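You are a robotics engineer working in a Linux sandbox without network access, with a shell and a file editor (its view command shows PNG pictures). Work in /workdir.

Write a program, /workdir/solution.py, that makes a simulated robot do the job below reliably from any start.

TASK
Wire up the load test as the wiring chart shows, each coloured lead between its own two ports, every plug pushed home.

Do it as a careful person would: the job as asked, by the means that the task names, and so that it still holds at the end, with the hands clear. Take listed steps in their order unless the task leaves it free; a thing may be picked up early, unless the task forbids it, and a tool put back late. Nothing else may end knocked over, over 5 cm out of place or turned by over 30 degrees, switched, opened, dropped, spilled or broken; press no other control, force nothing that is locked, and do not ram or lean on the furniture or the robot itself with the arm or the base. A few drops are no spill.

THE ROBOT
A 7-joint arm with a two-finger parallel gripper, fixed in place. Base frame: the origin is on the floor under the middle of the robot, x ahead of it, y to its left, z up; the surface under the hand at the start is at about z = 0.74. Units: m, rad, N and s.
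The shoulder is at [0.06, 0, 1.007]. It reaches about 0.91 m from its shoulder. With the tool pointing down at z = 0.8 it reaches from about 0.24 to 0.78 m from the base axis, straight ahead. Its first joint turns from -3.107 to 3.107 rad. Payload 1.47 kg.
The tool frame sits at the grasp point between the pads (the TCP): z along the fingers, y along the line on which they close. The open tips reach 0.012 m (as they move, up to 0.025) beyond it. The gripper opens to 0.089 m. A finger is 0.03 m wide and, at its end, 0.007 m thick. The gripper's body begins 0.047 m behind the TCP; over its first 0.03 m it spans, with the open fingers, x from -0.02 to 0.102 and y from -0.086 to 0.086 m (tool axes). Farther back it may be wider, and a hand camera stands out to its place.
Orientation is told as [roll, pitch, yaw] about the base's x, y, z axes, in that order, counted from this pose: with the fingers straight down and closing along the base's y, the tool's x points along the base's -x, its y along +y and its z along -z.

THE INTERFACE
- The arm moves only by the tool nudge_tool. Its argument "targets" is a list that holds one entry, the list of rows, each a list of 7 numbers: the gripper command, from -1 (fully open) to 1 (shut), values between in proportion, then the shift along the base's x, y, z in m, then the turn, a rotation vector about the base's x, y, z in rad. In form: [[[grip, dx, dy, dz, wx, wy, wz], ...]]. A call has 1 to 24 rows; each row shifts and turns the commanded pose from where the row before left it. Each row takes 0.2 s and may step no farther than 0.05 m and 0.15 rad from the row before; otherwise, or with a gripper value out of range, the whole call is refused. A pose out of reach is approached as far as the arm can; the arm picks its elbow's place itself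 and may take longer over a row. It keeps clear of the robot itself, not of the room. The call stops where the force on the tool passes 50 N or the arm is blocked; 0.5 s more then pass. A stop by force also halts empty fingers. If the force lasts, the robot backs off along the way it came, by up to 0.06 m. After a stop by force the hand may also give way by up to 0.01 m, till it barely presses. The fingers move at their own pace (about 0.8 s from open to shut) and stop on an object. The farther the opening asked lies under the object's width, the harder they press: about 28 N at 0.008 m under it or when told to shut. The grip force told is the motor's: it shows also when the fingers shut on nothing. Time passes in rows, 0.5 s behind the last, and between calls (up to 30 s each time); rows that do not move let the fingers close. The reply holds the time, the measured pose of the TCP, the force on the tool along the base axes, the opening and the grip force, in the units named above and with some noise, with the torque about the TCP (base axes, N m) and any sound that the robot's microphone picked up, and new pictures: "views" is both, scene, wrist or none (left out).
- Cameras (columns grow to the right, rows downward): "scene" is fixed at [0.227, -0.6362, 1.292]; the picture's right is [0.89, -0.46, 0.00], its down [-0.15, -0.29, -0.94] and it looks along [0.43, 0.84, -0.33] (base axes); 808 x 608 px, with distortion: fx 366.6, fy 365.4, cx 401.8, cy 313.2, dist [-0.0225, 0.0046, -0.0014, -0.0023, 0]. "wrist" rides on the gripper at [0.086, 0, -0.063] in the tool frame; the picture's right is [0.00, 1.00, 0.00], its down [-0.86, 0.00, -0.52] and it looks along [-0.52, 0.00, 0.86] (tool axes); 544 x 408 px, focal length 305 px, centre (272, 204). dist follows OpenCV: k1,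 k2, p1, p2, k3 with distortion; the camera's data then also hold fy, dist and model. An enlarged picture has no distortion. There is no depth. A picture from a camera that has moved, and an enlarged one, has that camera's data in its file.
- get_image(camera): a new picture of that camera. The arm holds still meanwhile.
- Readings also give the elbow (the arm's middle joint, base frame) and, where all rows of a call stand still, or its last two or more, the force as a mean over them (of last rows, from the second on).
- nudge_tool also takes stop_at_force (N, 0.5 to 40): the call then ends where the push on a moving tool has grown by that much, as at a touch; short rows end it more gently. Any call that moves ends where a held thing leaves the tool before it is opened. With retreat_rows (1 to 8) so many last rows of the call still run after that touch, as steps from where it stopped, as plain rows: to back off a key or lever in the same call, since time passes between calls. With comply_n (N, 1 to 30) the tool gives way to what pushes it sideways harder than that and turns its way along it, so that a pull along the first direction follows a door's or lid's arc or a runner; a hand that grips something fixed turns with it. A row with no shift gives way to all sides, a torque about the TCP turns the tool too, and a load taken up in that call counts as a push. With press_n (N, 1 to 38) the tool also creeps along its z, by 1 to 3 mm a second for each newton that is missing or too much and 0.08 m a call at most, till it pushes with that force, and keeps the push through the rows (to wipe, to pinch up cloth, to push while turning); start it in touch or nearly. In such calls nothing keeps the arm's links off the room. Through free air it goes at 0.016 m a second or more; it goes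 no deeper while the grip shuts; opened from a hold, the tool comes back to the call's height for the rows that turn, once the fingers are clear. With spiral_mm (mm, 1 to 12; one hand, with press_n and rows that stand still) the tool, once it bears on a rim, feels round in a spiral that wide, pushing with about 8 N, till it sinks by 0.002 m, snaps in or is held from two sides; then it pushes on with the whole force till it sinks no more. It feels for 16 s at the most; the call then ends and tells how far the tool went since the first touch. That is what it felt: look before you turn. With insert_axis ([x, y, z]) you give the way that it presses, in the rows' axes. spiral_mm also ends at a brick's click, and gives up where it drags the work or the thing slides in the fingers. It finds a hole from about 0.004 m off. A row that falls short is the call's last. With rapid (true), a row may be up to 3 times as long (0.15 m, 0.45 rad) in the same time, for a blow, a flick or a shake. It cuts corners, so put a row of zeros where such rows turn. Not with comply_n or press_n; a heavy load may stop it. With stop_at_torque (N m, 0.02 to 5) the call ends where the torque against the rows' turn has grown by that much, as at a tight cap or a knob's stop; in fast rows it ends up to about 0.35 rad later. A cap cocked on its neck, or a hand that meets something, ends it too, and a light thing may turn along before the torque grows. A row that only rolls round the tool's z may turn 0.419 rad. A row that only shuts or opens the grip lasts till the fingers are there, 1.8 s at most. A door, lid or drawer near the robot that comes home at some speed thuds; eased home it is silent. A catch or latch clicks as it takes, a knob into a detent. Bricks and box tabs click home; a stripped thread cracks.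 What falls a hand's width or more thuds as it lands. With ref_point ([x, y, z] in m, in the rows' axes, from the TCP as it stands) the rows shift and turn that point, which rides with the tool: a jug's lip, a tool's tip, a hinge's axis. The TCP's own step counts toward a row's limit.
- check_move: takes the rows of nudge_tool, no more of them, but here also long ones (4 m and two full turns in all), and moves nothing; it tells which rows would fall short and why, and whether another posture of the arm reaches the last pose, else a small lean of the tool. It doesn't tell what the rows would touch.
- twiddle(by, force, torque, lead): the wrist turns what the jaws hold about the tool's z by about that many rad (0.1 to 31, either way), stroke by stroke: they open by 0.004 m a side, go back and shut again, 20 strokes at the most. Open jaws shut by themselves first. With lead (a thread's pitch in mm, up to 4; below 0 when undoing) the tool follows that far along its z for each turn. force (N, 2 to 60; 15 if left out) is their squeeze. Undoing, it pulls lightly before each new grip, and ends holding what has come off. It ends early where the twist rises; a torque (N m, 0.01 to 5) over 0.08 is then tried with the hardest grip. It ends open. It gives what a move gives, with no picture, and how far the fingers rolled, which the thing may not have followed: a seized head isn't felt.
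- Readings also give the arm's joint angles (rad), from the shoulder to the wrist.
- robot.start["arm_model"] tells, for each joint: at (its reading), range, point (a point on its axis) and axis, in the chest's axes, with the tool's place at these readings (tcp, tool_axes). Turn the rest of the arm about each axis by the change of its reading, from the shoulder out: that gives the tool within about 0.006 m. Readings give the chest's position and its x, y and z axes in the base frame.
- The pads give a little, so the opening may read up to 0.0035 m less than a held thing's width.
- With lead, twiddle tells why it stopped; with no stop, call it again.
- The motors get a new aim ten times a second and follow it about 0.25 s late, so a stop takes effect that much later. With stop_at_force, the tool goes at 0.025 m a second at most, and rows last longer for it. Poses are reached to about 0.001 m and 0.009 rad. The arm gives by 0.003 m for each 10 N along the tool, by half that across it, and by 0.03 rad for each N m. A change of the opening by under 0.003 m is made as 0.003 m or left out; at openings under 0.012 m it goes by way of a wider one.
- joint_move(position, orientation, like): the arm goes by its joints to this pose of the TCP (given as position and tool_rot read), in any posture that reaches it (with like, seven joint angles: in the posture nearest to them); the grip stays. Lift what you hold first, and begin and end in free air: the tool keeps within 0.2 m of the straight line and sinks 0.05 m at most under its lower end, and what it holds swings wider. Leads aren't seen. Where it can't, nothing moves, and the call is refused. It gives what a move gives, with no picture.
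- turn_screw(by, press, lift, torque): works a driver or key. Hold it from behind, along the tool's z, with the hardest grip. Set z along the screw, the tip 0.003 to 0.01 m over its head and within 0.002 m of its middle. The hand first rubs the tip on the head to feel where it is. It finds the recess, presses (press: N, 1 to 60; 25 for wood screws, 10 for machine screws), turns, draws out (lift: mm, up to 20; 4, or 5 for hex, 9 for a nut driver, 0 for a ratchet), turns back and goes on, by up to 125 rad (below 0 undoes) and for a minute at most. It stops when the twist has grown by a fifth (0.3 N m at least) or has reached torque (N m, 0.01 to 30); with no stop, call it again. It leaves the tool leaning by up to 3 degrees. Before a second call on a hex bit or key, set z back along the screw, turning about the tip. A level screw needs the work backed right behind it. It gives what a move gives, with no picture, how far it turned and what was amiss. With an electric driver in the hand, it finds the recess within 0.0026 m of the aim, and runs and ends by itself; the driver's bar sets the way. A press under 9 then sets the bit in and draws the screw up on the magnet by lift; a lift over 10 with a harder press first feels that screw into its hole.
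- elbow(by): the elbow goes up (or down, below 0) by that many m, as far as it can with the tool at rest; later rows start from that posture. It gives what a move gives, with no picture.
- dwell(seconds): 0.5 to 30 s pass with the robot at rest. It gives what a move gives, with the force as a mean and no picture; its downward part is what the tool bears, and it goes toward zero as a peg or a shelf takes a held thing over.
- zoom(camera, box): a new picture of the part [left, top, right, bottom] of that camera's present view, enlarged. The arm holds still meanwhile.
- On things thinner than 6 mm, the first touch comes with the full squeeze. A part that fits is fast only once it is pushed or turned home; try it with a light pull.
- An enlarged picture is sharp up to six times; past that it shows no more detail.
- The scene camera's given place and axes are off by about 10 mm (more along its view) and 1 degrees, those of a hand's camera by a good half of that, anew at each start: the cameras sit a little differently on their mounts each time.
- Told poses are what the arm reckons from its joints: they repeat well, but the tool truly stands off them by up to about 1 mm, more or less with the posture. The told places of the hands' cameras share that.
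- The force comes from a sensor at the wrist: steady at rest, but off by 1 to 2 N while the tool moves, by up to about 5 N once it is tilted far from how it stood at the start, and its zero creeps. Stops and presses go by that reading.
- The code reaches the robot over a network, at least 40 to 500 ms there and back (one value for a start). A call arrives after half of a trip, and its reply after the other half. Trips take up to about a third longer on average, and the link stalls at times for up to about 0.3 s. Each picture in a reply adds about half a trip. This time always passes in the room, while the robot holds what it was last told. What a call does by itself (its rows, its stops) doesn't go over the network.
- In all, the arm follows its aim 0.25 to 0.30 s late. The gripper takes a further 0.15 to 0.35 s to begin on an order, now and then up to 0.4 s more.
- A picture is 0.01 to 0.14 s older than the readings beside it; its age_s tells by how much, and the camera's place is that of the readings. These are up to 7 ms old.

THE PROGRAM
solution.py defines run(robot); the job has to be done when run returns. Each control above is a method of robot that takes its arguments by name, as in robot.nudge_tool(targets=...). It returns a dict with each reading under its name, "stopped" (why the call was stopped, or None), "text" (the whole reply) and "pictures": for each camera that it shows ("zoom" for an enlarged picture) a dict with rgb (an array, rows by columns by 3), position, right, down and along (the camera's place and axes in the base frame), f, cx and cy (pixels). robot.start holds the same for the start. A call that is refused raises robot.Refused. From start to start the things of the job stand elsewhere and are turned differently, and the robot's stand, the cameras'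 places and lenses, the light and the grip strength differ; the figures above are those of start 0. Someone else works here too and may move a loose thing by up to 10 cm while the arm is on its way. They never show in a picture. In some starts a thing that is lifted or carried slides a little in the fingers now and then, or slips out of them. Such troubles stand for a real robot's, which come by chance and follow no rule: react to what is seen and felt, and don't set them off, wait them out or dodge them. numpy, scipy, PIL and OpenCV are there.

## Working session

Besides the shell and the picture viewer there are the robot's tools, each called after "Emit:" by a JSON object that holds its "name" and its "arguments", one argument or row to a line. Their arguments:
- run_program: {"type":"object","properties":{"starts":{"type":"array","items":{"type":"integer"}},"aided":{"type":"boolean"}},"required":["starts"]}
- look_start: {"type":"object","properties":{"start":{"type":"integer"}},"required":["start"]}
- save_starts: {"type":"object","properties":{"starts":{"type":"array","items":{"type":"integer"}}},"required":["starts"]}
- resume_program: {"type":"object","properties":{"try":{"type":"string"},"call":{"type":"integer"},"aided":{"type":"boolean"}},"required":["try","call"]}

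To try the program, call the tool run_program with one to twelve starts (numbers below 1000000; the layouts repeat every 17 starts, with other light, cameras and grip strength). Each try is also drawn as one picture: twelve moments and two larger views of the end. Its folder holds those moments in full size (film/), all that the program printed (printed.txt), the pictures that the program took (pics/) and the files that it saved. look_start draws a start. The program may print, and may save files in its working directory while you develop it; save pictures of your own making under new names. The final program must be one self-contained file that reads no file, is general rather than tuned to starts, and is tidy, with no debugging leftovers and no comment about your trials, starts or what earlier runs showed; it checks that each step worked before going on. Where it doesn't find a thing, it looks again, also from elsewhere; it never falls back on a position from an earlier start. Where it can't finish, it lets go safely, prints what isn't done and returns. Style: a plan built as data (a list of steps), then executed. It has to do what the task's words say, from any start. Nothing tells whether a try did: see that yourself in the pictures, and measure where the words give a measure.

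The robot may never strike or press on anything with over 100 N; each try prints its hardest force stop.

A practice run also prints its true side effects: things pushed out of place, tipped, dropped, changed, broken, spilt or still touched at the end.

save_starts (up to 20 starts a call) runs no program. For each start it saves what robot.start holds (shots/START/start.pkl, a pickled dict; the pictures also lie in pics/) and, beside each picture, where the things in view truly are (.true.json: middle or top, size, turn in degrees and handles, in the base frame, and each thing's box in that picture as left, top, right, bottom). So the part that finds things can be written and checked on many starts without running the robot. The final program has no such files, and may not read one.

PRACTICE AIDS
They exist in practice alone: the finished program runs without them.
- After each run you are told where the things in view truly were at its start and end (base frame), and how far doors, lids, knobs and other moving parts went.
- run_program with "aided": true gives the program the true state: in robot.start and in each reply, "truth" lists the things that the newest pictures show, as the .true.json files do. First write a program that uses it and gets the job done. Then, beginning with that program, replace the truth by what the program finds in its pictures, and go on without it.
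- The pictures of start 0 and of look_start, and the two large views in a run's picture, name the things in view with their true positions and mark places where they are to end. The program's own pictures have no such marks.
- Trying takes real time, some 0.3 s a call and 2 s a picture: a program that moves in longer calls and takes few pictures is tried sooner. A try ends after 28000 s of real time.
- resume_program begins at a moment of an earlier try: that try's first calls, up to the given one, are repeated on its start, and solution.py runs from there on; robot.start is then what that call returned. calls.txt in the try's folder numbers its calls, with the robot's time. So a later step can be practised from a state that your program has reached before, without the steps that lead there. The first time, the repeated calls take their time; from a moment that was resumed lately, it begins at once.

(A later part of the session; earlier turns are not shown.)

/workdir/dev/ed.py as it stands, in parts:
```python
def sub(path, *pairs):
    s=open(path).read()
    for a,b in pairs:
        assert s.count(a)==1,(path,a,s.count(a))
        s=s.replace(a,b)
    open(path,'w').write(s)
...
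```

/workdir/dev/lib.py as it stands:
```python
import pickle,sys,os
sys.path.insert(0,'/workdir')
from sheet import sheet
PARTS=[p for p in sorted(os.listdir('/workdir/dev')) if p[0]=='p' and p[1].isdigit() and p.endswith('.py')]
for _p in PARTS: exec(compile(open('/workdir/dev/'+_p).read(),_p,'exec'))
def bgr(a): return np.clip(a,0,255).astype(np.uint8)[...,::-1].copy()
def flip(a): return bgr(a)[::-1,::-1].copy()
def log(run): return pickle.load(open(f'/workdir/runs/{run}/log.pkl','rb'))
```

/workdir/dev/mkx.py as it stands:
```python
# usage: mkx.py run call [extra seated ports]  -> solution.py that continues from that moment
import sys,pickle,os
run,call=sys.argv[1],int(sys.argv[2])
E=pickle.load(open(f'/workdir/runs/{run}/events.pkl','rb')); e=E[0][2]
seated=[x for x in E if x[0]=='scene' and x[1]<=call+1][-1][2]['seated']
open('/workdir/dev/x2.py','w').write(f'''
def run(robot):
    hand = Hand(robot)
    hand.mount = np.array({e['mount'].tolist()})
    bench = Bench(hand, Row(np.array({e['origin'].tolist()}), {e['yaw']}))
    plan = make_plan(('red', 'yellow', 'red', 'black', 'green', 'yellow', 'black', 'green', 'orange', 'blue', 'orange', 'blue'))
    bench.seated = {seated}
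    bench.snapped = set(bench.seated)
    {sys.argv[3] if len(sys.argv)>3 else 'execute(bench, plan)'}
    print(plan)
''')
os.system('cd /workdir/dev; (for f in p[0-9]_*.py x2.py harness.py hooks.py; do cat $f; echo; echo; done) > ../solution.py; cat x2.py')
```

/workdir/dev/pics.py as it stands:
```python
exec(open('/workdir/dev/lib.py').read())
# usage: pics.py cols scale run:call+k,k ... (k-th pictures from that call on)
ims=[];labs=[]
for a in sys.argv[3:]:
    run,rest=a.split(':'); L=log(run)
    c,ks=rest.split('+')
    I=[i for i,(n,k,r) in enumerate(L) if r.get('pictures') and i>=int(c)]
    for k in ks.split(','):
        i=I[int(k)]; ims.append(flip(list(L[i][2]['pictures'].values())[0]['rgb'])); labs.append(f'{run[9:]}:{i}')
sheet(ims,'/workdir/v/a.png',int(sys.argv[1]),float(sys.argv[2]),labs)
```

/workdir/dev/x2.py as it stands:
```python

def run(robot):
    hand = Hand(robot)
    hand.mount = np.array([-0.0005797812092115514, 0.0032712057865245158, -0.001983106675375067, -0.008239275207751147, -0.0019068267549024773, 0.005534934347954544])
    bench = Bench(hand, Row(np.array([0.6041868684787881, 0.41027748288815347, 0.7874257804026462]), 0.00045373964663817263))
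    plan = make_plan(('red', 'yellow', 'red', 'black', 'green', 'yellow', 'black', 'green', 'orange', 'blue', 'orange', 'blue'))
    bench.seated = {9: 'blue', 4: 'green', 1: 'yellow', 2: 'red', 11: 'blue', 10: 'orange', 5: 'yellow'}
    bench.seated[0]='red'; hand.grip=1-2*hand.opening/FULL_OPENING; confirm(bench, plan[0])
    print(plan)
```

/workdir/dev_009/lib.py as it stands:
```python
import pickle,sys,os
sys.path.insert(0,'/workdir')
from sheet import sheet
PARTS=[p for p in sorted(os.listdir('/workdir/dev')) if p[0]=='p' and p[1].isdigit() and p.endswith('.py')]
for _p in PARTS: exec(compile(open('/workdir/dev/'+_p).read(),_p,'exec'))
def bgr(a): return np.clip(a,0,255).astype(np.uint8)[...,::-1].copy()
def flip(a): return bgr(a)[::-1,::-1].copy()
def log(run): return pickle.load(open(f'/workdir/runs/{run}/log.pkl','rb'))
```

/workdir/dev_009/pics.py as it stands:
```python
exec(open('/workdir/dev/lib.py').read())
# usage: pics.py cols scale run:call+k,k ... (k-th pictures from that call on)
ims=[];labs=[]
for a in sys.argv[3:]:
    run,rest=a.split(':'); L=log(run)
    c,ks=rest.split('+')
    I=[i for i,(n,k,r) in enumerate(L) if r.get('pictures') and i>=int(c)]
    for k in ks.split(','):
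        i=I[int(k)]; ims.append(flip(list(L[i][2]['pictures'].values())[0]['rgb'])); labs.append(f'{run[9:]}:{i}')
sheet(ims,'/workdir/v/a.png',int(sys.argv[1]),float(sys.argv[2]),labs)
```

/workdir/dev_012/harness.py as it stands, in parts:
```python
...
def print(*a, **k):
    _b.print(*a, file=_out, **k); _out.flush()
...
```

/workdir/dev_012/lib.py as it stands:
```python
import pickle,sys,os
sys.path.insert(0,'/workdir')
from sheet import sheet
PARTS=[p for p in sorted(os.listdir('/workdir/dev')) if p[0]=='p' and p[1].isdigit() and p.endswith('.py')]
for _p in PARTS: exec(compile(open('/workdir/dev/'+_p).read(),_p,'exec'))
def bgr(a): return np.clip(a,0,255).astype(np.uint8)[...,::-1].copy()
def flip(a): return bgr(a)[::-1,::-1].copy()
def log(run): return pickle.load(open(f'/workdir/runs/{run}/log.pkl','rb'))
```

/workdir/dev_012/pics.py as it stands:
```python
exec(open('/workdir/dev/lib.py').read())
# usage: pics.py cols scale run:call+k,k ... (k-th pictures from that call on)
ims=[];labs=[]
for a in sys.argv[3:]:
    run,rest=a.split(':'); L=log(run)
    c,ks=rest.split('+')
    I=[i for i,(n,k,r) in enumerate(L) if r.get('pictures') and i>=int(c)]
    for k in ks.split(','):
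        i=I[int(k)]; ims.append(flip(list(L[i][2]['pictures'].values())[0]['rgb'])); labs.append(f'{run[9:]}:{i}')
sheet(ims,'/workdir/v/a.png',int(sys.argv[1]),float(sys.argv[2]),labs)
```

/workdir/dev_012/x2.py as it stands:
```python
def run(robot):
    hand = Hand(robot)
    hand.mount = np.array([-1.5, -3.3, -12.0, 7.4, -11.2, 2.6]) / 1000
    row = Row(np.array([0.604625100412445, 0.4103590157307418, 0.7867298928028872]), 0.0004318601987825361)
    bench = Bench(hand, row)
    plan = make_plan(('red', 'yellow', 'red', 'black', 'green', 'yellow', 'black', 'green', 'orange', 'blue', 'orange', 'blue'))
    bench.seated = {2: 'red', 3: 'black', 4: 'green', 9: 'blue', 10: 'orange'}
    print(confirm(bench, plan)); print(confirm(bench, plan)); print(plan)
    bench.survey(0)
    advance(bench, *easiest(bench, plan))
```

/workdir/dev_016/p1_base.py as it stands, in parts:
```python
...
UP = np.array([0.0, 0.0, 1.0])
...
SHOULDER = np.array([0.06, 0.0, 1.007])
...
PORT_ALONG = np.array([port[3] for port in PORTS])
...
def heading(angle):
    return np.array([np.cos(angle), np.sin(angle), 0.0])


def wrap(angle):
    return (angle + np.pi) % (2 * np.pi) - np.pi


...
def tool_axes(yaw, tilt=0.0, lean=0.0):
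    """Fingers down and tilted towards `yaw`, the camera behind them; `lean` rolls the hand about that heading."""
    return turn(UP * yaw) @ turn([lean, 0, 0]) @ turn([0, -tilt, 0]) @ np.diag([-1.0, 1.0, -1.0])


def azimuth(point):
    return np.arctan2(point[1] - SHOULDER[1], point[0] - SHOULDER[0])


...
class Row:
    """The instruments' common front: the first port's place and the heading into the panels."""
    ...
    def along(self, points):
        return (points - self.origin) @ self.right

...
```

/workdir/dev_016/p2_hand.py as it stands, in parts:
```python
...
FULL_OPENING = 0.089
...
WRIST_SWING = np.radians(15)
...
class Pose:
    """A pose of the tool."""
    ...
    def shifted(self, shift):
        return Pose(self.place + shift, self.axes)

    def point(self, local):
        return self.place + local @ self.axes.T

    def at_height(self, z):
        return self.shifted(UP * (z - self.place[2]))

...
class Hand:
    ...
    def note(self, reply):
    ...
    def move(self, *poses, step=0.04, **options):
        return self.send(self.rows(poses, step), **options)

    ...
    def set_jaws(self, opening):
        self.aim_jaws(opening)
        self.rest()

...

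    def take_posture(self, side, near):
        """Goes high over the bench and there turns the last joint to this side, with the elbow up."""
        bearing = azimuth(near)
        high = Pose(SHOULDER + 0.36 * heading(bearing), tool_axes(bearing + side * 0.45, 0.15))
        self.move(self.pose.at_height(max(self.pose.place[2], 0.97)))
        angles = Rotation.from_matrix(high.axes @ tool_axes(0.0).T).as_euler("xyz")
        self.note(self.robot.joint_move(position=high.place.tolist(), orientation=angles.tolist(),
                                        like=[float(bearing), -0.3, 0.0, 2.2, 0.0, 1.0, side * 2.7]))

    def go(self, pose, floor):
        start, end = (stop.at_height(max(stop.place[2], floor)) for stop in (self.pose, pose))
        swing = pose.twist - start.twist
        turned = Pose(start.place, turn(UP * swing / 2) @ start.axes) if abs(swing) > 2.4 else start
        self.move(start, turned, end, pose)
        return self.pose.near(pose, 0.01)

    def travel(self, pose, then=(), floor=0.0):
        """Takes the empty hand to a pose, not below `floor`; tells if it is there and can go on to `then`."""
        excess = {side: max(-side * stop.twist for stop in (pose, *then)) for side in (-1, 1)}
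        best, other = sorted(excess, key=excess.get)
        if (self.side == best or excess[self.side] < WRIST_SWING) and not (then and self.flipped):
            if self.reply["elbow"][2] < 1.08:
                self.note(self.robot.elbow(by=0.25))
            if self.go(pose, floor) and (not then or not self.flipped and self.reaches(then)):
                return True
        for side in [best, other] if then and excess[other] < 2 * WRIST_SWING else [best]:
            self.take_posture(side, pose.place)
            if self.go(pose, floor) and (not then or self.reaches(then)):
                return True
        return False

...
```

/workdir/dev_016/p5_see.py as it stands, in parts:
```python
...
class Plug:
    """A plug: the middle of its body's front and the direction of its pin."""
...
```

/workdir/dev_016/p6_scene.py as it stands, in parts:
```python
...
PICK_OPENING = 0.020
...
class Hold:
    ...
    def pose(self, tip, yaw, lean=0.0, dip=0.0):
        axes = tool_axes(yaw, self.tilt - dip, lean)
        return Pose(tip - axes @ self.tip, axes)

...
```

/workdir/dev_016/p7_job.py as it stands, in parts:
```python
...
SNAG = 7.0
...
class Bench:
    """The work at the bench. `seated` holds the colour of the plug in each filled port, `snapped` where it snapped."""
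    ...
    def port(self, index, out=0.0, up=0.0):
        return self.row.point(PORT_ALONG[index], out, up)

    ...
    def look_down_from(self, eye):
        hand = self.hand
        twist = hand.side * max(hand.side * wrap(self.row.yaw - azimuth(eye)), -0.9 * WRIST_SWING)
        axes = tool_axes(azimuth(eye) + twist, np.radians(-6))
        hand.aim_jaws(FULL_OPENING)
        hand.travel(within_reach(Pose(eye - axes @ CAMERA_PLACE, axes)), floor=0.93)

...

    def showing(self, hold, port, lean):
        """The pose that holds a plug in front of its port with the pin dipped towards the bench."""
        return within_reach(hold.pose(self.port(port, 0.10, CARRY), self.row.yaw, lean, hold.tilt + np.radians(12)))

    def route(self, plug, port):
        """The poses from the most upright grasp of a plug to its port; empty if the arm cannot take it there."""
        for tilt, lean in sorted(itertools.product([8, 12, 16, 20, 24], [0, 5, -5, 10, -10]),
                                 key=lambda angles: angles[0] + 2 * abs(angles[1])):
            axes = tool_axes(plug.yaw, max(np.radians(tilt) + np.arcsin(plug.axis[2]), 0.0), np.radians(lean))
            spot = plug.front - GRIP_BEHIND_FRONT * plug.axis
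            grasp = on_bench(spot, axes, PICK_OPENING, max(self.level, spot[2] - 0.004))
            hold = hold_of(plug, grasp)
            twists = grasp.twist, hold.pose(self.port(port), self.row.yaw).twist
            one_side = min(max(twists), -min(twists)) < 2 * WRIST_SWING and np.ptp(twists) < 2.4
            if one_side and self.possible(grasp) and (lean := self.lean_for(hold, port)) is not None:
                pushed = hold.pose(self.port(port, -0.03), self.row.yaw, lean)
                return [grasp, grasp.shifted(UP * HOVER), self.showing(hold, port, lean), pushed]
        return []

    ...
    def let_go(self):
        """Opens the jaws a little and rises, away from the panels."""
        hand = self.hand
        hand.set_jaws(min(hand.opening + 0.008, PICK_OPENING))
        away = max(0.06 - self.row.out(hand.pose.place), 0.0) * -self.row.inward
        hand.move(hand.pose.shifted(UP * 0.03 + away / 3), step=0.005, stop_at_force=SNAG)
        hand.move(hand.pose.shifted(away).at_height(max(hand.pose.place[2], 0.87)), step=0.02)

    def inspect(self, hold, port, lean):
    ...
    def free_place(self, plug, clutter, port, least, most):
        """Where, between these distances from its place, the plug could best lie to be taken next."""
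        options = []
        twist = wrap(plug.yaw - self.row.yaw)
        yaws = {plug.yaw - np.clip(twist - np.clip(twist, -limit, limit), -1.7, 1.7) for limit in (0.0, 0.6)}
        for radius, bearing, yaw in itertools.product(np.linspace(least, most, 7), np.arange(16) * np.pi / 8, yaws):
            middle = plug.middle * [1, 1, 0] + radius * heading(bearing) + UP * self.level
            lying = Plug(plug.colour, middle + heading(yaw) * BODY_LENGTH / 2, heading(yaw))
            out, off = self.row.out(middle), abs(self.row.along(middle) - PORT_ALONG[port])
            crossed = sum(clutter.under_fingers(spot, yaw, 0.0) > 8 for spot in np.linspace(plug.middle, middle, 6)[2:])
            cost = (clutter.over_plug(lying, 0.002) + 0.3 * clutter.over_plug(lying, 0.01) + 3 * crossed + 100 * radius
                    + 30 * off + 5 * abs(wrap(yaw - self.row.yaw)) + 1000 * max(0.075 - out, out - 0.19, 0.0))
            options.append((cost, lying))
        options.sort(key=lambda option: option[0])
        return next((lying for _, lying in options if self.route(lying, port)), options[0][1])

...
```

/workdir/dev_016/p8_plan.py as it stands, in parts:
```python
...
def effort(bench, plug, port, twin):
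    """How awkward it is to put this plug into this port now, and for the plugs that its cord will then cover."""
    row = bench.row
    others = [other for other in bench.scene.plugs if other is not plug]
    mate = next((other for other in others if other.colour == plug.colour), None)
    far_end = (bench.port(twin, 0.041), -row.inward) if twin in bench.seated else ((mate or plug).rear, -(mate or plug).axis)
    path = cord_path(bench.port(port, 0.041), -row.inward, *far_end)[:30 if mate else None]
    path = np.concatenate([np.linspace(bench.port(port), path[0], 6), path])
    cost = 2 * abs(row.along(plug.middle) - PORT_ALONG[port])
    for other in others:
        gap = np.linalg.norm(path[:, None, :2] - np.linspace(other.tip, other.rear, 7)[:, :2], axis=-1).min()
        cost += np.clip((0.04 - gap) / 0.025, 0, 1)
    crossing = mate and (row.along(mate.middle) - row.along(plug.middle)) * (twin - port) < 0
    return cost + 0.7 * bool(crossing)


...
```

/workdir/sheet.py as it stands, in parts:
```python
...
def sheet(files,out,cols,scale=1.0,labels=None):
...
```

```bash
cd /workdir && grep -E '^\s+\[(110[0-9]|111[0-8])\]|^>>|^STEP|^TROUBLE' runs/016_start45/out.txt | awk '/\[1100\]/{f=1} f{print} /\[1118\]/{exit}' | cut -c1-330; python - <<'EOF'
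exec(open('/workdir/dev/lib2.py').read())
L=log('016_start45')
for i in range(1108,1118):
    n,k,r=L[i]
    if 'joint angles' in r: print(i,n,r['joint angles'],r['elbow'])
print(L[1115][1])
L=log('016_start49')
for i in range(150,168):
    n,k,r=L[i]
    if 'joint angles' in r and n!='dwell': print(i,n,r['joint angles'],r['elbow'])
print(L[0][2]['arm_model'])
EOF
```

```text
   [1100] t=1751.0 joint  {'position': [0.2642820214322894, 0.29642681342877475, 1.007], 'orientation': [1.1102230246251565e-16, -0.1499999999999999, 1.4173906017144797], 'like': [0.9673906017144798, -0.3, 0.0, 2.2, 0.0, 1.0, 2.7]} -> [0.2646, 0.2972, 1.0065] [-0.003, -0.148, 1.417] F[-1.0, -1.7, 0.2] o0.0889 g0.0 q7=2.525 ez=1.
   [1101] t=1752.8 nudge [  31.8   45.9 -185.7]  -> [0.2962, 0.3426, 0.8211] [0.007, -0.054, 1.717] F[-0.7, -1.3, -0.3] o0.0141 g0.0 q7=2.334 ez=1.297 
   [1102] check_move  every row is in reach
   [1103] t=1755.8 nudge [  0.2   0.5 -49.3] {'stop_at_force': 9.0} -> [0.2965, 0.343, 0.7719] [-0.002, -0.057, 1.718] F[-0.8, -1.5, 0.2] o0.0141 g0.0 q7=2.379 ez=1.285 
   [1104] t=1758.0 nudge [-0.1  0.1 -9.1] {'stop_at_force': 6.0} -> [0.2965, 0.3432, 0.7661] [-0.003, -0.049, 1.717] F[-1.2, -2.0, 0.6] o0.0141 g0.1 q7=2.402 ez=1.2831 stopped in row 7: the force on the tool changed by as much as was asked; the commanded pose now lies on the row's line, as far along as the tool got
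   [1105] t=1758.9 nudge [0.  0.  0.5]  -> [0.2966, 0.3433, 0.7662] [-0.005, -0.051, 1.717] F[-0.8, -1.8, 0.1] o0.0141 g0.1 q7=2.402 ez=1.2831 
>> touch 0.3
   [1106] t=1760.3 nudge [0. 0. 0.]  -> [0.2967, 0.3433, 0.7662] [-0.005, -0.051, 1.717] F[-0.3, -1.8, -0.3] o0.0033 g26.8 q7=2.402 ez=1.2831  mean force: [-0.57, -1.71, -0.11]
   [1107] t=1765.8 nudge [-15.6 103.7  11.6] {'stop_at_force': 7.0} -> [0.2815, 0.4457, 0.7785] [-0.005, -0.051, 1.717] F[-0.7, -2.0, -0.6] o0.0033 g26.4 q7=2.602 ez=1.2602 
   [1108] t=1766.7 nudge [-0.7  4.9 -0. ] {'stop_at_force': 7.0} -> [0.2814, 0.4504, 0.7781] [0.003, -0.045, 1.716] F[0.0, -2.7, -0.5] o0.0033 g26.9 q7=2.602 ez=1.2581 
   [1109] t=1768.7 nudge [ 0.   0.  -4.3] {'stop_at_force': 7.0} -> [0.2806, 0.4513, 0.7741] [0.004, -0.047, 1.715] F[-0.7, -2.3, -0.2] o0.0033 g26.9 q7=2.606 ez=1.256 
   [1110] t=1771.0 nudge [ 0.8 -0.9 -9.3] {'stop_at_force': 4.0} -> [0.2814, 0.4502, 0.7674] [0.004, -0.047, 1.715] F[-0.8, -2.1, 0.7] o0.0033 g26.5 q7=2.606 ez=1.254 stopped in row 7: the force on the tool changed by as much as was asked; the commanded pose now lies on the row's line, as far along as the tool got
   [1111] t=1771.8 nudge [0.  0.  0.5]  -> [0.2814, 0.4502, 0.7674] [0.004, -0.047, 1.715] F[-1.0, -2.1, 0.8] o0.0033 g26.9 q7=2.606 ez=1.254 
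>> touch -0.4
   [1112] t=1773.1 nudge [0. 0. 0.]  -> [0.2816, 0.4501, 0.7676] [0.004, -0.047, 1.715] F[-0.1, -1.6, 0.1] o0.0108 g0.1 q7=2.606 ez=1.254  mean force: [-0.38, -1.78, 0.29]
   [1113] t=1775.0 nudge [ 0.  0. 30.] {'stop_at_force': 7.0} -> [0.2817, 0.4502, 0.7972] [0.004, -0.047, 1.715] F[-0.8, -1.9, -0.4] o0.0112 g0.0 q7=2.588 ez=1.265 
   [1114] t=1776.4 nudge [ 0.   0.  72.8]  -> [0.2824, 0.4503, 0.8704] [0.004, -0.047, 1.714] F[0.6, -2.1, -1.4] o0.0112 g0.7 q7=2.553 ez=1.2831 
   [1115] t=1778.4 nudge [-260.5  179.7  124.2]  -> [0.1992, 0.5052, 0.9323] [0.035, 0.066, 1.548] F[-6.7, 1.5, 4.0] o0.0889 g0.1 q7=2.946 ez=1.2751 stopped in row 7: the force on the tool passed its limit at 63 N (the readings are from after the stop); the commanded pose is now the measured one stops so far: 1, the hardest at 6
   [1116] t=1779.3 nudge [ 0.   0.  37.7]  -> [0.2116, 0.4993, 0.9639] [0.028, 0.079, 1.529] F[-1.0, -1.7, -0.6] o0.0889 g0.0 q7=2.943 ez=1.278  stops so far: 1, the hardest at 63 N
   [1117] t=1786.2 joint  {'position': [0.03827298546483976, 0.35934375859250556, 1.007], 'orientation': [0.0, -0.1499999999999999, 1.1811858439480467], 'like': [1.6311858439480464, -0.3, 0.0, 2.2, 0.0, 1.0, -2.7]} -> [0.0378, 0.359, 1.0067] [0.001, -0.152, 1.18] F[-1.0, -1.6, 0.1] o0.0889 g0.0 q7=-2.519 ez=1.2871  stops so far:
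   [1118] t=1789.0 nudge [-15.9 271.  -12.1]  -> [0.0224, 0.6305, 0.9961] [-0.003, 0.106, 1.419] F[-0.4, -1.6, -0.2] o0.0889 g0.2 q7=-3.005 ez=1.187  stops so far: 1, the hardest at 63 N
1108 nudge_tool [0.874, 0.393, 0.23, 2.15, -0.108, 0.574, 2.602] [0.1529, 0.1299, 1.2581]
1109 nudge_tool [0.881, 0.403, 0.227, 2.15, -0.11, 0.564, 2.606] [0.1541, 0.1327, 1.256]
1110 nudge_tool [0.881, 0.417, 0.222, 2.154, -0.113, 0.546, 2.606] [0.1561, 0.1351, 1.254]
1111 nudge_tool [0.881, 0.417, 0.222, 2.154, -0.113, 0.546, 2.606] [0.1561, 0.1351, 1.254]
1112 nudge_tool [0.881, 0.415, 0.222, 2.154, -0.113, 0.546, 2.606] [0.1561, 0.1351, 1.254]
1113 nudge_tool [0.871, 0.349, 0.237, 2.149, -0.086, 0.62, 2.588] [0.146, 0.1211, 1.265]
1114 nudge_tool [0.853, 0.206, 0.258, 2.098, -0.031, 0.808, 2.553] [0.1219, 0.0911, 1.2831]
1115 nudge_tool [0.993, 0.279, 0.335, 1.792, -0.077, 1.159, 2.946] [0.1159, 0.117, 1.2751]
1116 nudge_tool [0.986, 0.251, 0.323, 1.733, -0.073, 1.253, 2.943] [0.1129, 0.11, 1.278]
1117 joint_move [1.897, -0.518, -0.192, 2.435, -0.194, 1.094, -2.519] [0.102, -0.0921, 1.2871]
{'targets': [[[-1.0, 0.0, 0.0, 0.02980000000000005, 0.0, 0.0, 0.0], [-1.0, 0.0, 0.0, 0.02980000000000005, 0.0, 0.0, 0.0], [-1.0, -0.02894347010679014, 0.019965781674341605, 0.007175597579893068, -0.01691936312312881, -0.00039127281400583774, -0.03246997224659863], [-1.0, -0.02894347010679014, 0.019965781674341605, 0.007175597579893068, -0.01691936312312881, -0.00039127281400583774, -0.03246997224659863], [-1.0, -0.02894347010679014, 0.019965781674341605, 0.007175597579893068, -0.01691936312312881, -0.00039127281400583774, -0.03246997224659863], [-1.0, -0.02894347010679014, 0.019965781674341605, 0.007175597579893068, -0.01691936312312881, -0.00039127281400583774, -0.03246997224659863], [-1.0, -0.02894347010679014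, 0.019965781674341605, 0.007175597579893068, -0.01691936312312881, -0.00039127281400583774, -0.03246997224659863], [-1.0, -0.02894347010679014, 0.019965781674341605, 0.007175597579893068, -0.01691936312312881, -0.00039127281400583774, -0.03246997224659863], [-1.0, -0.02894347010679014, 0.019965781674341605, 0.007175597579893068, -0.01691936312312881, -0.00039127281400583774, -0.03246997224659863], [-1.0, -0.02894347010679014, 0.019965781674341605, 0.007175597579893068, -0.01691936312312881, -0.00039127281400583774, -0.03246997224659863], [-1.0, -0.02894347010679014, 0.019965781674341605, 0.007175597579893068, -0.01691936312312881, -0.00039127281400583774, -0.03246997224659863]]]}
150 nudge_tool [0.3, 0.351, 0.096, 1.489, -0.08, 1.405, 2.768] [0.202, 0.0491, 1.264]
153 nudge_tool [0.422, -0.082, 0.202, 2.032, 0.002, 1.293, 2.981] [0.081, 0.0211, 1.303]
156 nudge_tool [-1.171, -1.189, 1.279, 1.588, 1.114, 1.923, 2.611] [0.0029, 0.265, 1.1301]
159 nudge_tool [-1.082, -1.728, 0.712, 1.599, 1.686, 2.51, 2.513] [-0.048, 0.277, 1.0]
162 elbow [-1.082, -1.728, 0.714, 1.599, 1.688, 2.51, 2.515] [-0.048, 0.277, 1.0]
163 nudge_tool [-1.292, -1.407, 0.876, 0.745, 1.988, 2.257, 3.002] [0.0201, 0.2841, 1.088]
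166 nudge_tool [-1.29, -1.407, 0.876, 0.749, 1.986, 2.257, 3.002] [0.0201, 0.2841, 1.088]
167 nudge_tool [-1.333, -1.187, 1.328, 0.529, 1.564, 2.124, 3.063] [0.0469, 0.2711, 1.129]
{'at': [0.58713, -0.09268, 0.00332, 1.65806, -0.00017, 1.57568, -2.5515], 'range': [[-3.05433, 3.05433], [-2.02458, 2.05949], [-3.05433, 3.05433], [-0.05236, 3.15905], [-3.05433, 3.05433], [-1.65806, 3.10669], [-3.05433, 3.05433]], 'point': [[0.06, 0.0, 0.0], [0.06, 0.0, 0.0], [0.0374, -0.015, 0.2917], [0.0808, 0.0141, 0.2966], [0.365, 0.2045, 0.3759], [0.365, 0.2045, 0.3759], [0.4282, 0.2468, 0.279]], 'axis': [[0.0, 0.0, 1.0], [-0.554, 0.8325, 0.0], [-0.077, -0.0513, 0.9957], [-0.5567, 0.8307, -0.0003], [0.8307, 0.5567, 0.0054], [-0.5567, 0.8307, -0.0005], [0.0007, -0.0002, -1.0]], 'slides': [False, False, False, False, False, False, False], 'tcp': [0.4283, 0.2468, 0.1292], 'tool_axes': [[-1.0, -0.0003, -0.0007], [-0.0003, 1.0, -0.0002], [0.0007, -0.0002, -1.0]]}
```

```bash
cd /workdir && grep -h -E 'would fall short|out of reach' runs/016_*/out.txt | sed -E 's/.*(check_move|nudge|elbow|joint) .*(would fall short|out of reach)[^(]*(\((row [0-9]+: )?([^;)]*).*)?/\1 \5/' | cut -c1-80 | sort | uniq -c | sort -rn; grep -c ' joint ' runs/016_*/out.txt
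```

```text
     26 elbow 
     24 nudge the arm would meet the robot's body
      9 check_move the arm would meet the robot's body
      6 nudge joint 1 at its end (1 is at the shoulder
      6 check_move joint 1 at its end (1 is at the shoulder
      5 nudge joint 7 at its end (1 is at the shoulder
      2 nudge joint 6 at its end (1 is at the shoulder
runs/016_start34/out.txt:8
runs/016_start36/out.txt:14
runs/016_start37/out.txt:12
runs/016_start39/out.txt:19
runs/016_start40/out.txt:19
runs/016_start43/out.txt:12
runs/016_start45/out.txt:42
runs/016_start46/out.txt:14
runs/016_start47/out.txt:30
runs/016_start48/out.txt:10
runs/016_start49/out.txt:5
runs/016_start50/out.txt:19
```

```bash
cd /workdir && python dev/mkx.py 016_start45 1113 "hand.aim_jaws(0.0113); pic=lambda: (hand.look(), robot.get_image(camera='scene')); pic(); hand.move(hand.pose.at_height(0.87), step=0.02); pic(); hand.set_jaws(0.089); pic(); hand.move(hand.pose.at_height(0.93), step=0.005, stop_at_force=7.0); pic(); hand.move(hand.pose.shifted(np.array([-0.13,0.09,0.032])), step=0.005, stop_at_force=7.0); pic()" | tail -3; sed -n '1111,1116p' runs/016_start45/calls.txt
```

```text
    bench.snapped = set(bench.seated)
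    hand.aim_jaws(0.0113); pic=lambda: (hand.look(), robot.get_image(camera='scene')); pic(); hand.move(hand.pose.at_height(0.87), step=0.02); pic(); hand.set_jaws(0.089); pic(); hand.move(hand.pose.at_height(0.93), step=0.005, stop_at_force=7.0); pic(); hand.move(hand.pose.shifted(np.array([-0.13,0.09,0.032])), step=0.005, stop_at_force=7.0); pic()
    print(plan)
1111 1771.8 s nudge_tool
1112 1773.1 s nudge_tool
1113 1775.0 s nudge_tool
1114 1776.4 s nudge_tool
1115 1778.4 s nudge_tool
1116 1779.3 s nudge_tool
```

Emit:
{"name": "resume_program", "arguments": {
  "try": "016_start45",
  "call": 1113
}}

```text
start 45: the program ran to its end; ended at 1797 s after 20 calls; force stops 0; side effects: none; picture: runs/017_start45/film.png
truly, at the start (base frame, m): red lead middle [0.163, 0.474, 0.742]; red plug middle [0.183, 0.613, 0.746], turned -25.0 degrees; red plug middle [0.245, 0.592, 0.746], turned -24.0 degrees; yellow lead middle [0.006, 0.553, 0.742]; yellow plug middle [0.051, 0.688, 0.746], turned -32.0 degrees; yellow plug middle [0.109, 0.652, 0.746], turned -32.0 degrees; black lead middle [0.377, 0.259, 0.743]; black plug middle [0.419, 0.395, 0.746], turned -30.0 degrees; black plug middle [0.478, 0.36, 0.746], turned -34.0 degrees; green lead middle [0.215, 0.458, 0.744]; green plug middle [0.34, 0.528, 0.746], turned -75.0 degrees; green plug middle [0.357, 0.461, 0.746], turned -70.0 degrees; orange lead middle [0.442, 0.03, 0.742]; orange plug middle [0.487, 0.165, 0.746], turned -32.0 degrees; orange plug middle [0.545, 0.129, 0.746], turned -32.0 degrees; blue lead middle [0.413, 0.203, 0.743]
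truly, at the end (base frame, m): red lead middle [0.124, 0.597, 0.761]; red plug middle [0.164, 0.744, 0.786], turned -45.0 degrees; red plug middle [0.267, 0.642, 0.786], turned -45.0 degrees; yellow lead middle [0.219, 0.54, 0.772]; yellow plug middle [0.391, 0.517, 0.786], turned -45.0 degrees; yellow plug middle [0.199, 0.709, 0.786], turned -45.0 degrees; black lead middle [0.333, 0.386, 0.765]; black plug middle [0.421, 0.488, 0.786], turned -46.0 degrees; black plug middle [0.311, 0.444, 0.747], turned 16.0 degrees; green lead middle [0.292, 0.45, 0.772]; green plug middle [0.33, 0.578, 0.786], turned -45.0 degrees; green plug middle [0.45, 0.458, 0.786], turned -45.0 degrees; orange lead middle [0.436, 0.29, 0.762]; orange plug middle [0.48, 0.428, 0.786], turned -45.0 degrees; orange plug middle [0.598, 0.309, 0.786], turned -45.0 degrees; blue lead middle [0.467, 0.311, 0.777]
```

```bash
cd /workdir && grep -E '^\s+\[' runs/017_start45/out.txt | cut -c1-250; python dev/pics.py 3 1.0 017_start45:1+0,2,4,6,8
```

```text
   [1] t=1776.1 dwell  {'seconds': 0.5} -> [0.2815, 0.4501, 0.797] [0.004, -0.047, 1.716] F[-0.7, -2.2, -0.5] o0.0112 g0.0 q7=2.588 ez=1.2649  mean force: [-0.74, -2.05, -0.51]
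   [2] get_image  
   [3] get_image  
   [4] t=1777.9 nudge [ 0.  0. 73.]  -> [0.2815, 0.4501, 0.8699] [0.004, -0.047, 1.714] F[0.6, -2.2, -1.5] o0.0117 g0.7 q7=2.555 ez=1.2829 
   [5] t=1779.0 dwell  {'seconds': 0.5} -> [0.2816, 0.4503, 0.8698] [0.004, -0.047, 1.716] F[0.4, -2.1, -1.3] o0.0112 g0.0 q7=2.553 ez=1.2828  mean force: [0.41, -2.24, -1.47]
   [6] get_image  
   [7] get_image  
   [8] t=1781.7 nudge [0. 0. 0.]  -> [0.2814, 0.4502, 0.8701] [0.003, -0.045, 1.723] F[-0.8, -1.7, 0.4] o0.0889 g0.0 q7=2.548 ez=1.2828  mean force: [-0.57, -1.96, -0.38]
   [9] t=1782.8 dwell  {'seconds': 0.5} -> [0.2814, 0.4502, 0.8701] [0.003, -0.045, 1.723] F[-0.6, -1.9, -0.1] o0.0889 g0.0 q7=2.548 ez=1.2828  mean force: [-0.7, -1.82, -0.05]
   [10] get_image  
   [11] get_image  
   [12] t=1786.2 nudge [ 0.   0.  59.9] {'stop_at_force': 7.0} -> [0.2813, 0.4504, 0.9309] [0.004, -0.045, 1.721] F[-1.0, -1.5, -0.1] o0.0889 g0.1 q7=2.531 ez=1.292 
   [13] t=1787.3 dwell  {'seconds': 0.5} -> [0.281, 0.4506, 0.9305] [0.003, -0.046, 1.723] F[-0.9, -1.5, -0.1] o0.0889 g0.0 q7=2.531 ez=1.292  mean force: [-0.97, -1.53, -0.17]
   [14] get_image  
   [15] get_image  
   [16] t=1793.2 nudge [-94.5  65.5  23.3] {'stop_at_force': 7.0} -> [0.1881, 0.5151, 0.9543] [0.005, -0.046, 1.723] F[-0.9, -1.7, -0.5] o0.0889 g0.0 q7=2.782 ez=1.285 
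   [17] t=1795.6 nudge [-35.5  24.5   8.7] {'stop_at_force': 7.0} -> [0.153, 0.5397, 0.963] [0.005, -0.046, 1.723] F[-0.9, -1.2, -0.3] o0.0889 g0.0 q7=2.875 ez=1.2792 
   [18] t=1796.7 dwell  {'seconds': 0.5} -> [0.1532, 0.5396, 0.9632] [0.005, -0.046, 1.721] F[-0.6, -1.5, -0.4] o0.0889 g0.0 q7=2.875 ez=1.279  mean force: [-0.78, -1.45, -0.43]
   [19] get_image  
   [20] get_image  
```

View /workdir/v/a.png

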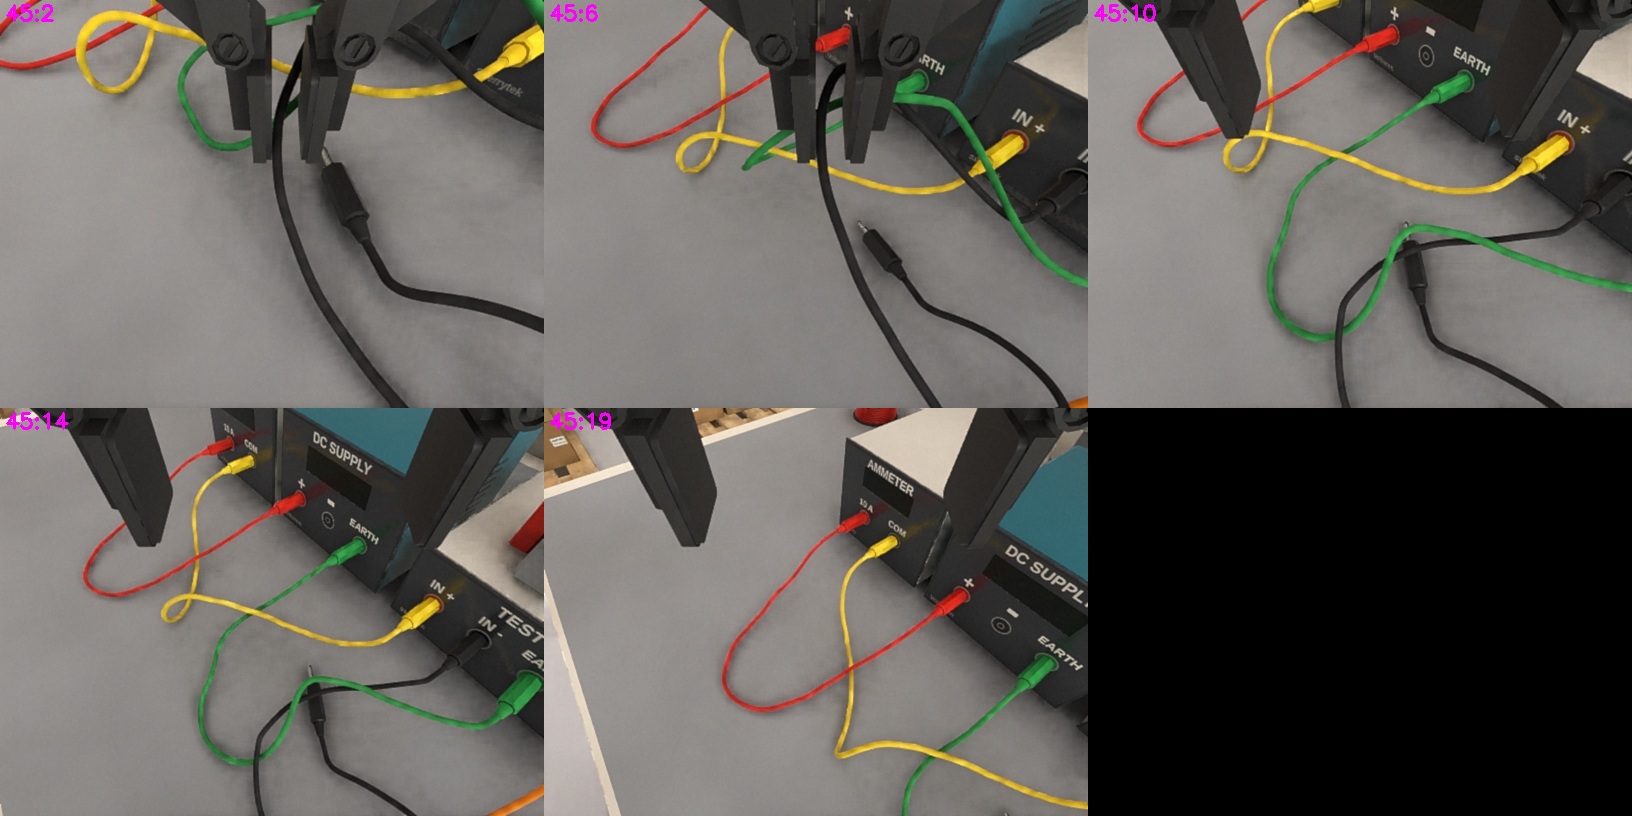

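```bash
cd /workdir && python - <<'EOF'
exec(open('dev/ed.py').read())
sub('dev/p2_hand.py',
('''        self.move(self.pose.at_height(max(self.pose.place[2], 0.97)))
        angles = Rotation.from_matrix(high.axes @ tool_axes(0.0).T).as_euler("xyz")
        self.note(self.robot.joint_move(position=high.place.tolist(), orientation=angles.tolist(),
                                        like=[float(bearing), -0.3, 0.0, 2.2, 0.0, 1.0, side * 2.7]))
''','''        angles = Rotation.from_matrix(high.axes @ tool_axes(0.0).T).as_euler("xyz")
        self.move(self.pose.at_height(max(self.pose.place[2], 0.97)))
        for radius in (0.44, 0.38, 0.32, 0.36):
            try:
                self.note(self.robot.joint_move(position=high.place.tolist(), orientation=angles.tolist(),
                                                like=[float(bearing), -0.3, 0.0, 2.2, 0.0, 1.0, side * 2.7]))
                return
            except self.robot.Refused:
                self.draw_in(radius)
'''),
('''    def take_posture(self, side, near):''','''    def draw_in(self, radius):
        """Brings the hand near the shoulder and raises the elbow; from there the arm changes posture most easily."""
        bearing = azimuth(self.pose.place)
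        self.move(Pose(SHOULDER + radius * heading(bearing) + UP * 0.03, tool_axes(bearing + self.side * 0.45, 0.15)))
        self.note(self.robot.elbow(by=0.25))

    def take_posture(self, side, near):'''),
("and not (then and self.flipped):","and not self.flipped:"))
sub('dev/p7_job.py',
("""        twist = hand.side * max(hand.side * wrap(self.row.yaw - azimuth(eye)), -0.9 * WRIST_SWING)
        axes = tool_axes(azimuth(eye) + twist, np.radians(-6))
""","""        twist = wrap(self.row.yaw - azimuth(eye))
        side = hand.side if abs(twist) < 0.35 else np.sign(twist)
        axes = tool_axes(azimuth(eye) + side * max(side * twist, 0.17), np.radians(-6))
"""),
('''        """Opens the jaws a little and rises, away from the panels."""
        hand = self.hand
        hand.set_jaws(min(hand.opening + 0.008, PICK_OPENING))
''','''        """Opens the jaws a little, rises away from the panels and then opens fully, so that no cord stays in them."""
        hand = self.hand
        hand.set_jaws(PICK_OPENING)
'''),
("""        hand.move(hand.pose.shifted(away).at_height(max(hand.pose.place[2], 0.87)), step=0.02)
""","""        hand.move(hand.pose.shifted(away).at_height(max(hand.pose.place[2], 0.86)), step=0.005, stop_at_force=SNAG)
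        hand.set_jaws(FULL_OPENING)
"""),
('''    def showing(self, hold, port, lean):''','''    def swing(self, plug, port):
        """By how much the last joint's range falls short between a plug and its port; the elbow must make that up."""
        twists = wrap(plug.yaw - azimuth(plug.middle)), wrap(self.row.yaw - azimuth(self.port(port, 0.03)))
        return max(min(max(twists), -min(twists)) + 0.1, 0.0)

    def showing(self, hold, port, lean):'''),
("""            twists = grasp.twist, hold.pose(self.port(port), self.row.yaw).twist
            one_side = min(max(twists), -min(twists)) < 2 * WRIST_SWING and np.ptp(twists) < 2.4
""","""            spin = grasp.twist - hold.pose(self.port(port), self.row.yaw).twist
            one_side = self.swing(plug, port) < 2 * WRIST_SWING and abs(spin) < 2.4
"""),
("""        yaws = {plug.yaw - np.clip(twist - np.clip(twist, -limit, limit), -1.7, 1.7) for limit in (0.0, 0.6)}
""","""        aims = 0.0, np.clip(twist, -0.6, 0.6), 0.3 * np.sign(wrap(self.row.yaw - azimuth(self.port(port))))
        yaws = {plug.yaw + np.clip(aim - twist, -1.7, 1.7) for aim in aims}
"""),
("""                    + 30 * off + 5 * abs(wrap(yaw - self.row.yaw)) + 1000 * max(0.075 - out, out - 0.19, 0.0))
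""","""                    + 30 * off + 5 * abs(wrap(yaw - self.row.yaw)) + 40 * self.swing(lying, port)
                    + 1000 * max(0.075 - out, out - 0.19, 0.0))
"""))
sub('dev/p8_plan.py',
("    cost = 2 * abs(row.along(plug.middle) - PORT_ALONG[port])\n","    cost = 2 * abs(row.along(plug.middle) - PORT_ALONG[port]) + bench.swing(plug, port)\n"))
EOF
cat > dev/t27.py <<'EOF'
exec(open('/workdir/dev/lib2.py').read())
import glob,re
# swing of every attempted plug_in and whether the arm refused
out=[]
for d in sorted(glob.glob('runs/016_*'))+sorted(glob.glob('runs/012_*')):
    E=pickle.load(open(d+'/events.pkl','rb')); e=E[0][2]; row=Row(e['origin'],e['yaw']); b=Bench(None,row)
    for blk in open(d+'/out.txt').read().split('STEP ')[1:]:
        g=re.match(r"\('(\w+)', (\d+)\) plug_in",blk); m=re.search(r'>> measure \[(\S+), (\S+), \S+\] yaw (\S+)',blk)
        if g and m:
            mid=row.point(float(m[1])/1e3,float(m[2])/1e3); ax=heading(row.yaw+np.radians(float(m[3])))
            out.append((round(np.degrees(b.swing(Plug('x',mid+ax*.0155,ax),int(g[2])))), 'did not arrive' in blk))
import collections
print(sorted(collections.Counter((s//5*5,f) for s,f in out).items()))
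EOF
bash dev/build.sh; python dev/t27.py; python dev/mkx.py 016_start49 165 'globals()["MOST_ROUNDS"] = 2; hand.take_posture(-1, np.array([0.15,0.55,0.75])); execute(bench, plan)' | tail -2
```

```text
1426 ../solution.py
[((0, False), 222), ((5, False), 36), ((10, False), 40), ((15, False), 7), ((20, False), 10), ((25, False), 1), ((30, False), 1)]
    globals()["MOST_ROUNDS"] = 2; hand.take_posture(-1, np.array([0.15,0.55,0.75])); execute(bench, plan)
    print(plan)
```

Emit:
{"name": "resume_program", "arguments": {
  "try": "016_start49",
  "call": 165
}}

```text
start 49: the program ran to its end; ended at 466 s after 133 calls; force stops 0; side effects: none; picture: runs/018_start49/film.png
truly, at the start (base frame, m): red lead middle [0.185, 0.326, 0.742]; red plug middle [0.229, 0.461, 0.746], turned -32.0 degrees; red plug middle [0.287, 0.425, 0.746], turned -32.0 degrees; yellow lead middle [0.12, 0.394, 0.742]; yellow plug middle [0.124, 0.537, 0.746], turned -15.0 degrees; yellow plug middle [0.19, 0.518, 0.746], turned -15.0 degrees; black lead middle [0.385, 0.181, 0.742]; black plug middle [0.445, 0.309, 0.746], turned -39.0 degrees; black plug middle [0.498, 0.267, 0.746], turned -39.0 degrees; green lead middle [0.292, 0.369, 0.742]; green plug middle [0.345, 0.507, 0.746], turned -63.0 degrees; green plug middle [0.377, 0.447, 0.746], turned -63.0 degrees; orange lead middle [0.581, -0.032, 0.742]; orange plug middle [0.633, 0.1, 0.746], turned -35.0 degrees; orange plug middle [0.688, 0.061, 0.746], turned -35.0 degrees; blue lead middle [0.455, 0.117, 0.742]
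truly, at the end (base frame, m): red lead middle [0.217, 0.424, 0.751]; red plug middle [0.337, 0.571, 0.786], turned -45.0 degrees; red plug middle [0.288, 0.425, 0.746], turned -23.0 degrees; yellow lead middle [0.283, 0.392, 0.755]; yellow plug middle [0.135, 0.532, 0.747], turned 49.0 degrees; yellow plug middle [0.461, 0.446, 0.786], turned -45.0 degrees; black lead middle [0.428, 0.256, 0.753]; black plug middle [0.443, 0.313, 0.746], turned -52.0 degrees; black plug middle [0.491, 0.416, 0.786], turned -45.0 degrees; green lead middle [0.292, 0.369, 0.742]; green plug middle [0.345, 0.507, 0.746], turned -63.0 degrees; green plug middle [0.377, 0.447, 0.746], turned -63.0 degrees; orange lead middle [0.581, -0.032, 0.742]; orange plug middle [0.633, 0.1, 0.746], turned -35.0 degrees; orange plug middle [0.688, 0.061, 0.746], turned -35.0 degrees; blue lead middle [0.472, 0.187, 0.753]
```

```bash
cd /workdir && python dev/rep.py 018_start49 | cut -c1-200; grep -v dwell runs/018_start49/out.txt | head -24 | sed -E "s/\{'position.*\} ->/->/" | cut -c1-240; python - <<'EOF'
exec(open('/workdir/dev/lib2.py').read())
L=log('018_start49'); I=[i for i,(n,k,r) in enumerate(L) if n=='get_image'][:6]
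sheet([L[i][2]['pictures']['wrist']['rgb'][::-1,::-1] for i in I],'v/a.png',3,.8)
EOF
```

```text
== 018_start49 steps 2 shifts 0 SEATED 4 gaps [0.0, 1.5, 0.5, 0.0] real 257
yel5  #21 (79,157,0) y30 m0.05 dz0.1 t8 o12.4 I2 [-0.6,-0.4,0.5] 0.8 P-0.1,-0.1,0.75 S fr4 F11 d16.4 r-0.3 u-0.7 G2.0
red2  #82 (147,170,0) y13 m0.03 dz-0.2 t8 o12.4 I2 [0.3,-0.4,0.1] 0.0 P-0.0,-0.3,0.75 S fr4 F13 d18.0 r0.0 u-0.5 G0.0
>> row [0.24481920754074663, 0.6824873154946514, 0.787801207557308] 0.7852000095589378 mount [-4.0, -1.7, -5.0, 0.6, 12.6, -8.1]
   [1] t=254.4 joint  -> [0.1182, 0.3557, 1.0066] [0.0, -0.154, 0.962] F[0.2, 0.0, 0.6] o0.0888 g0.1 q7=-2.536 ez=1.288 
   [2] t=256.5 nudge [ 12.6 269.4 -11.4]  -> [0.1305, 0.6248, 0.9961] [0.0, 0.11, 0.783] F[-0.1, 0.0, 1.2] o0.0888 g0.2 q7=-2.55 ez=1.1991 
   [4] get_image  
   [5] t=259.5 nudge [  49.4 -148.1   -0.5]  -> [0.1799, 0.4765, 0.9955] [-0.003, 0.108, 0.783] F[0.1, -0.1, 0.6] o0.0888 g0.1 q7=-2.66 ez=1.29 
   [7] get_image  
   [8] t=263.5 nudge [169.7 -56.8  -0. ]  -> [0.3492, 0.4201, 0.9953] [0.002, 0.106, 0.785] F[0.0, -0.3, 0.7] o0.0888 g0.1 q7=-3.035 ez=1.2819 
   [10] get_image  
   [11] t=267.6 nudge [ 7.350e+01 -1.933e+02 -1.000e-01]  -> [0.4238, 0.2265, 0.995] [0.003, 0.102, 0.422] F[0.2, 0.0, 0.4] o0.0888 g0.2 q7=-2.983 ez=1.3029 
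   [13] get_image  
   [14] t=276.0 joint  -> [0.397, 0.1267, 1.0074] [0.0, -0.15, 0.808] F[0.1, -0.4, 0.1] o0.0888 g0.1 q7=2.559 ez=1.288 
   [15] t=277.8 nudge [179.2  67.  -12.2]  -> [0.5758, 0.1939, 0.994] [-0.002, 0.108, 0.787] F[0.1, -0.3, 0.2] o0.0888 g0.1 q7=2.793 ez=1.264 
   [17] get_image  
   [18] t=280.6 nudge [  49.5 -148.5    0.3]  -> [0.6258, 0.0452, 0.9957] [0.0, 0.104, 0.787] F[0.1, -0.1, 0.9] o0.0888 g0.0 q7=2.503 ez=1.2571 
   [20] get_image  
>> scene 10 + 2 [('red', 213, 154, 0.04, 9), ('red', 147, 170, 0.02, 0), ('ora', 688, 139, 0.01, 30), ('ora', 754, 128, 0.04, 9), ('yel', 79, 156, 0.04, 0), ('yel', 20, 190, 0.04, 0), ('gre', 195, 55, 0.02, 0), ('gre', 260, 75, 0.02, 0), ('
STEP ('yellow', 5) plug_in 0
   [21] t=293.9 nudge [-495.9  478.3 -152.8]  -> [0.1302, 0.524, 0.8421] [0.004, -0.142, 1.301] F[0.2, 0.0, 0.7] o0.0199 g0.1 q7=2.953 ez=1.262 
   [22] check_move  every row is in reach
   [24] get_image  
   [25] t=296.5 nudge [ 56.8 -16.3 -19.7]  -> [0.1874, 0.5079, 0.8224] [0.005, -0.142, 1.302] F[-0.1, -0.2, 0.4] o0.0199 g0.0 q7=2.787 ez=1.2579 
   [27] get_image  
>> measure [79.1, 157.1, 0.0] yaw 30 misfit 0.05 moved 0.7
   [28] t=300.6 nudge [ -0.6  -0.9 -48.9] {'stop_at_force': 7.0} -> [0.1871, 0.5065, 0.7729] [-0.004, -0.138, 1.302] F[0.2, -0.2, 0.5] o0.0199 g0.0 q7=2.71 ez=1.238 
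```

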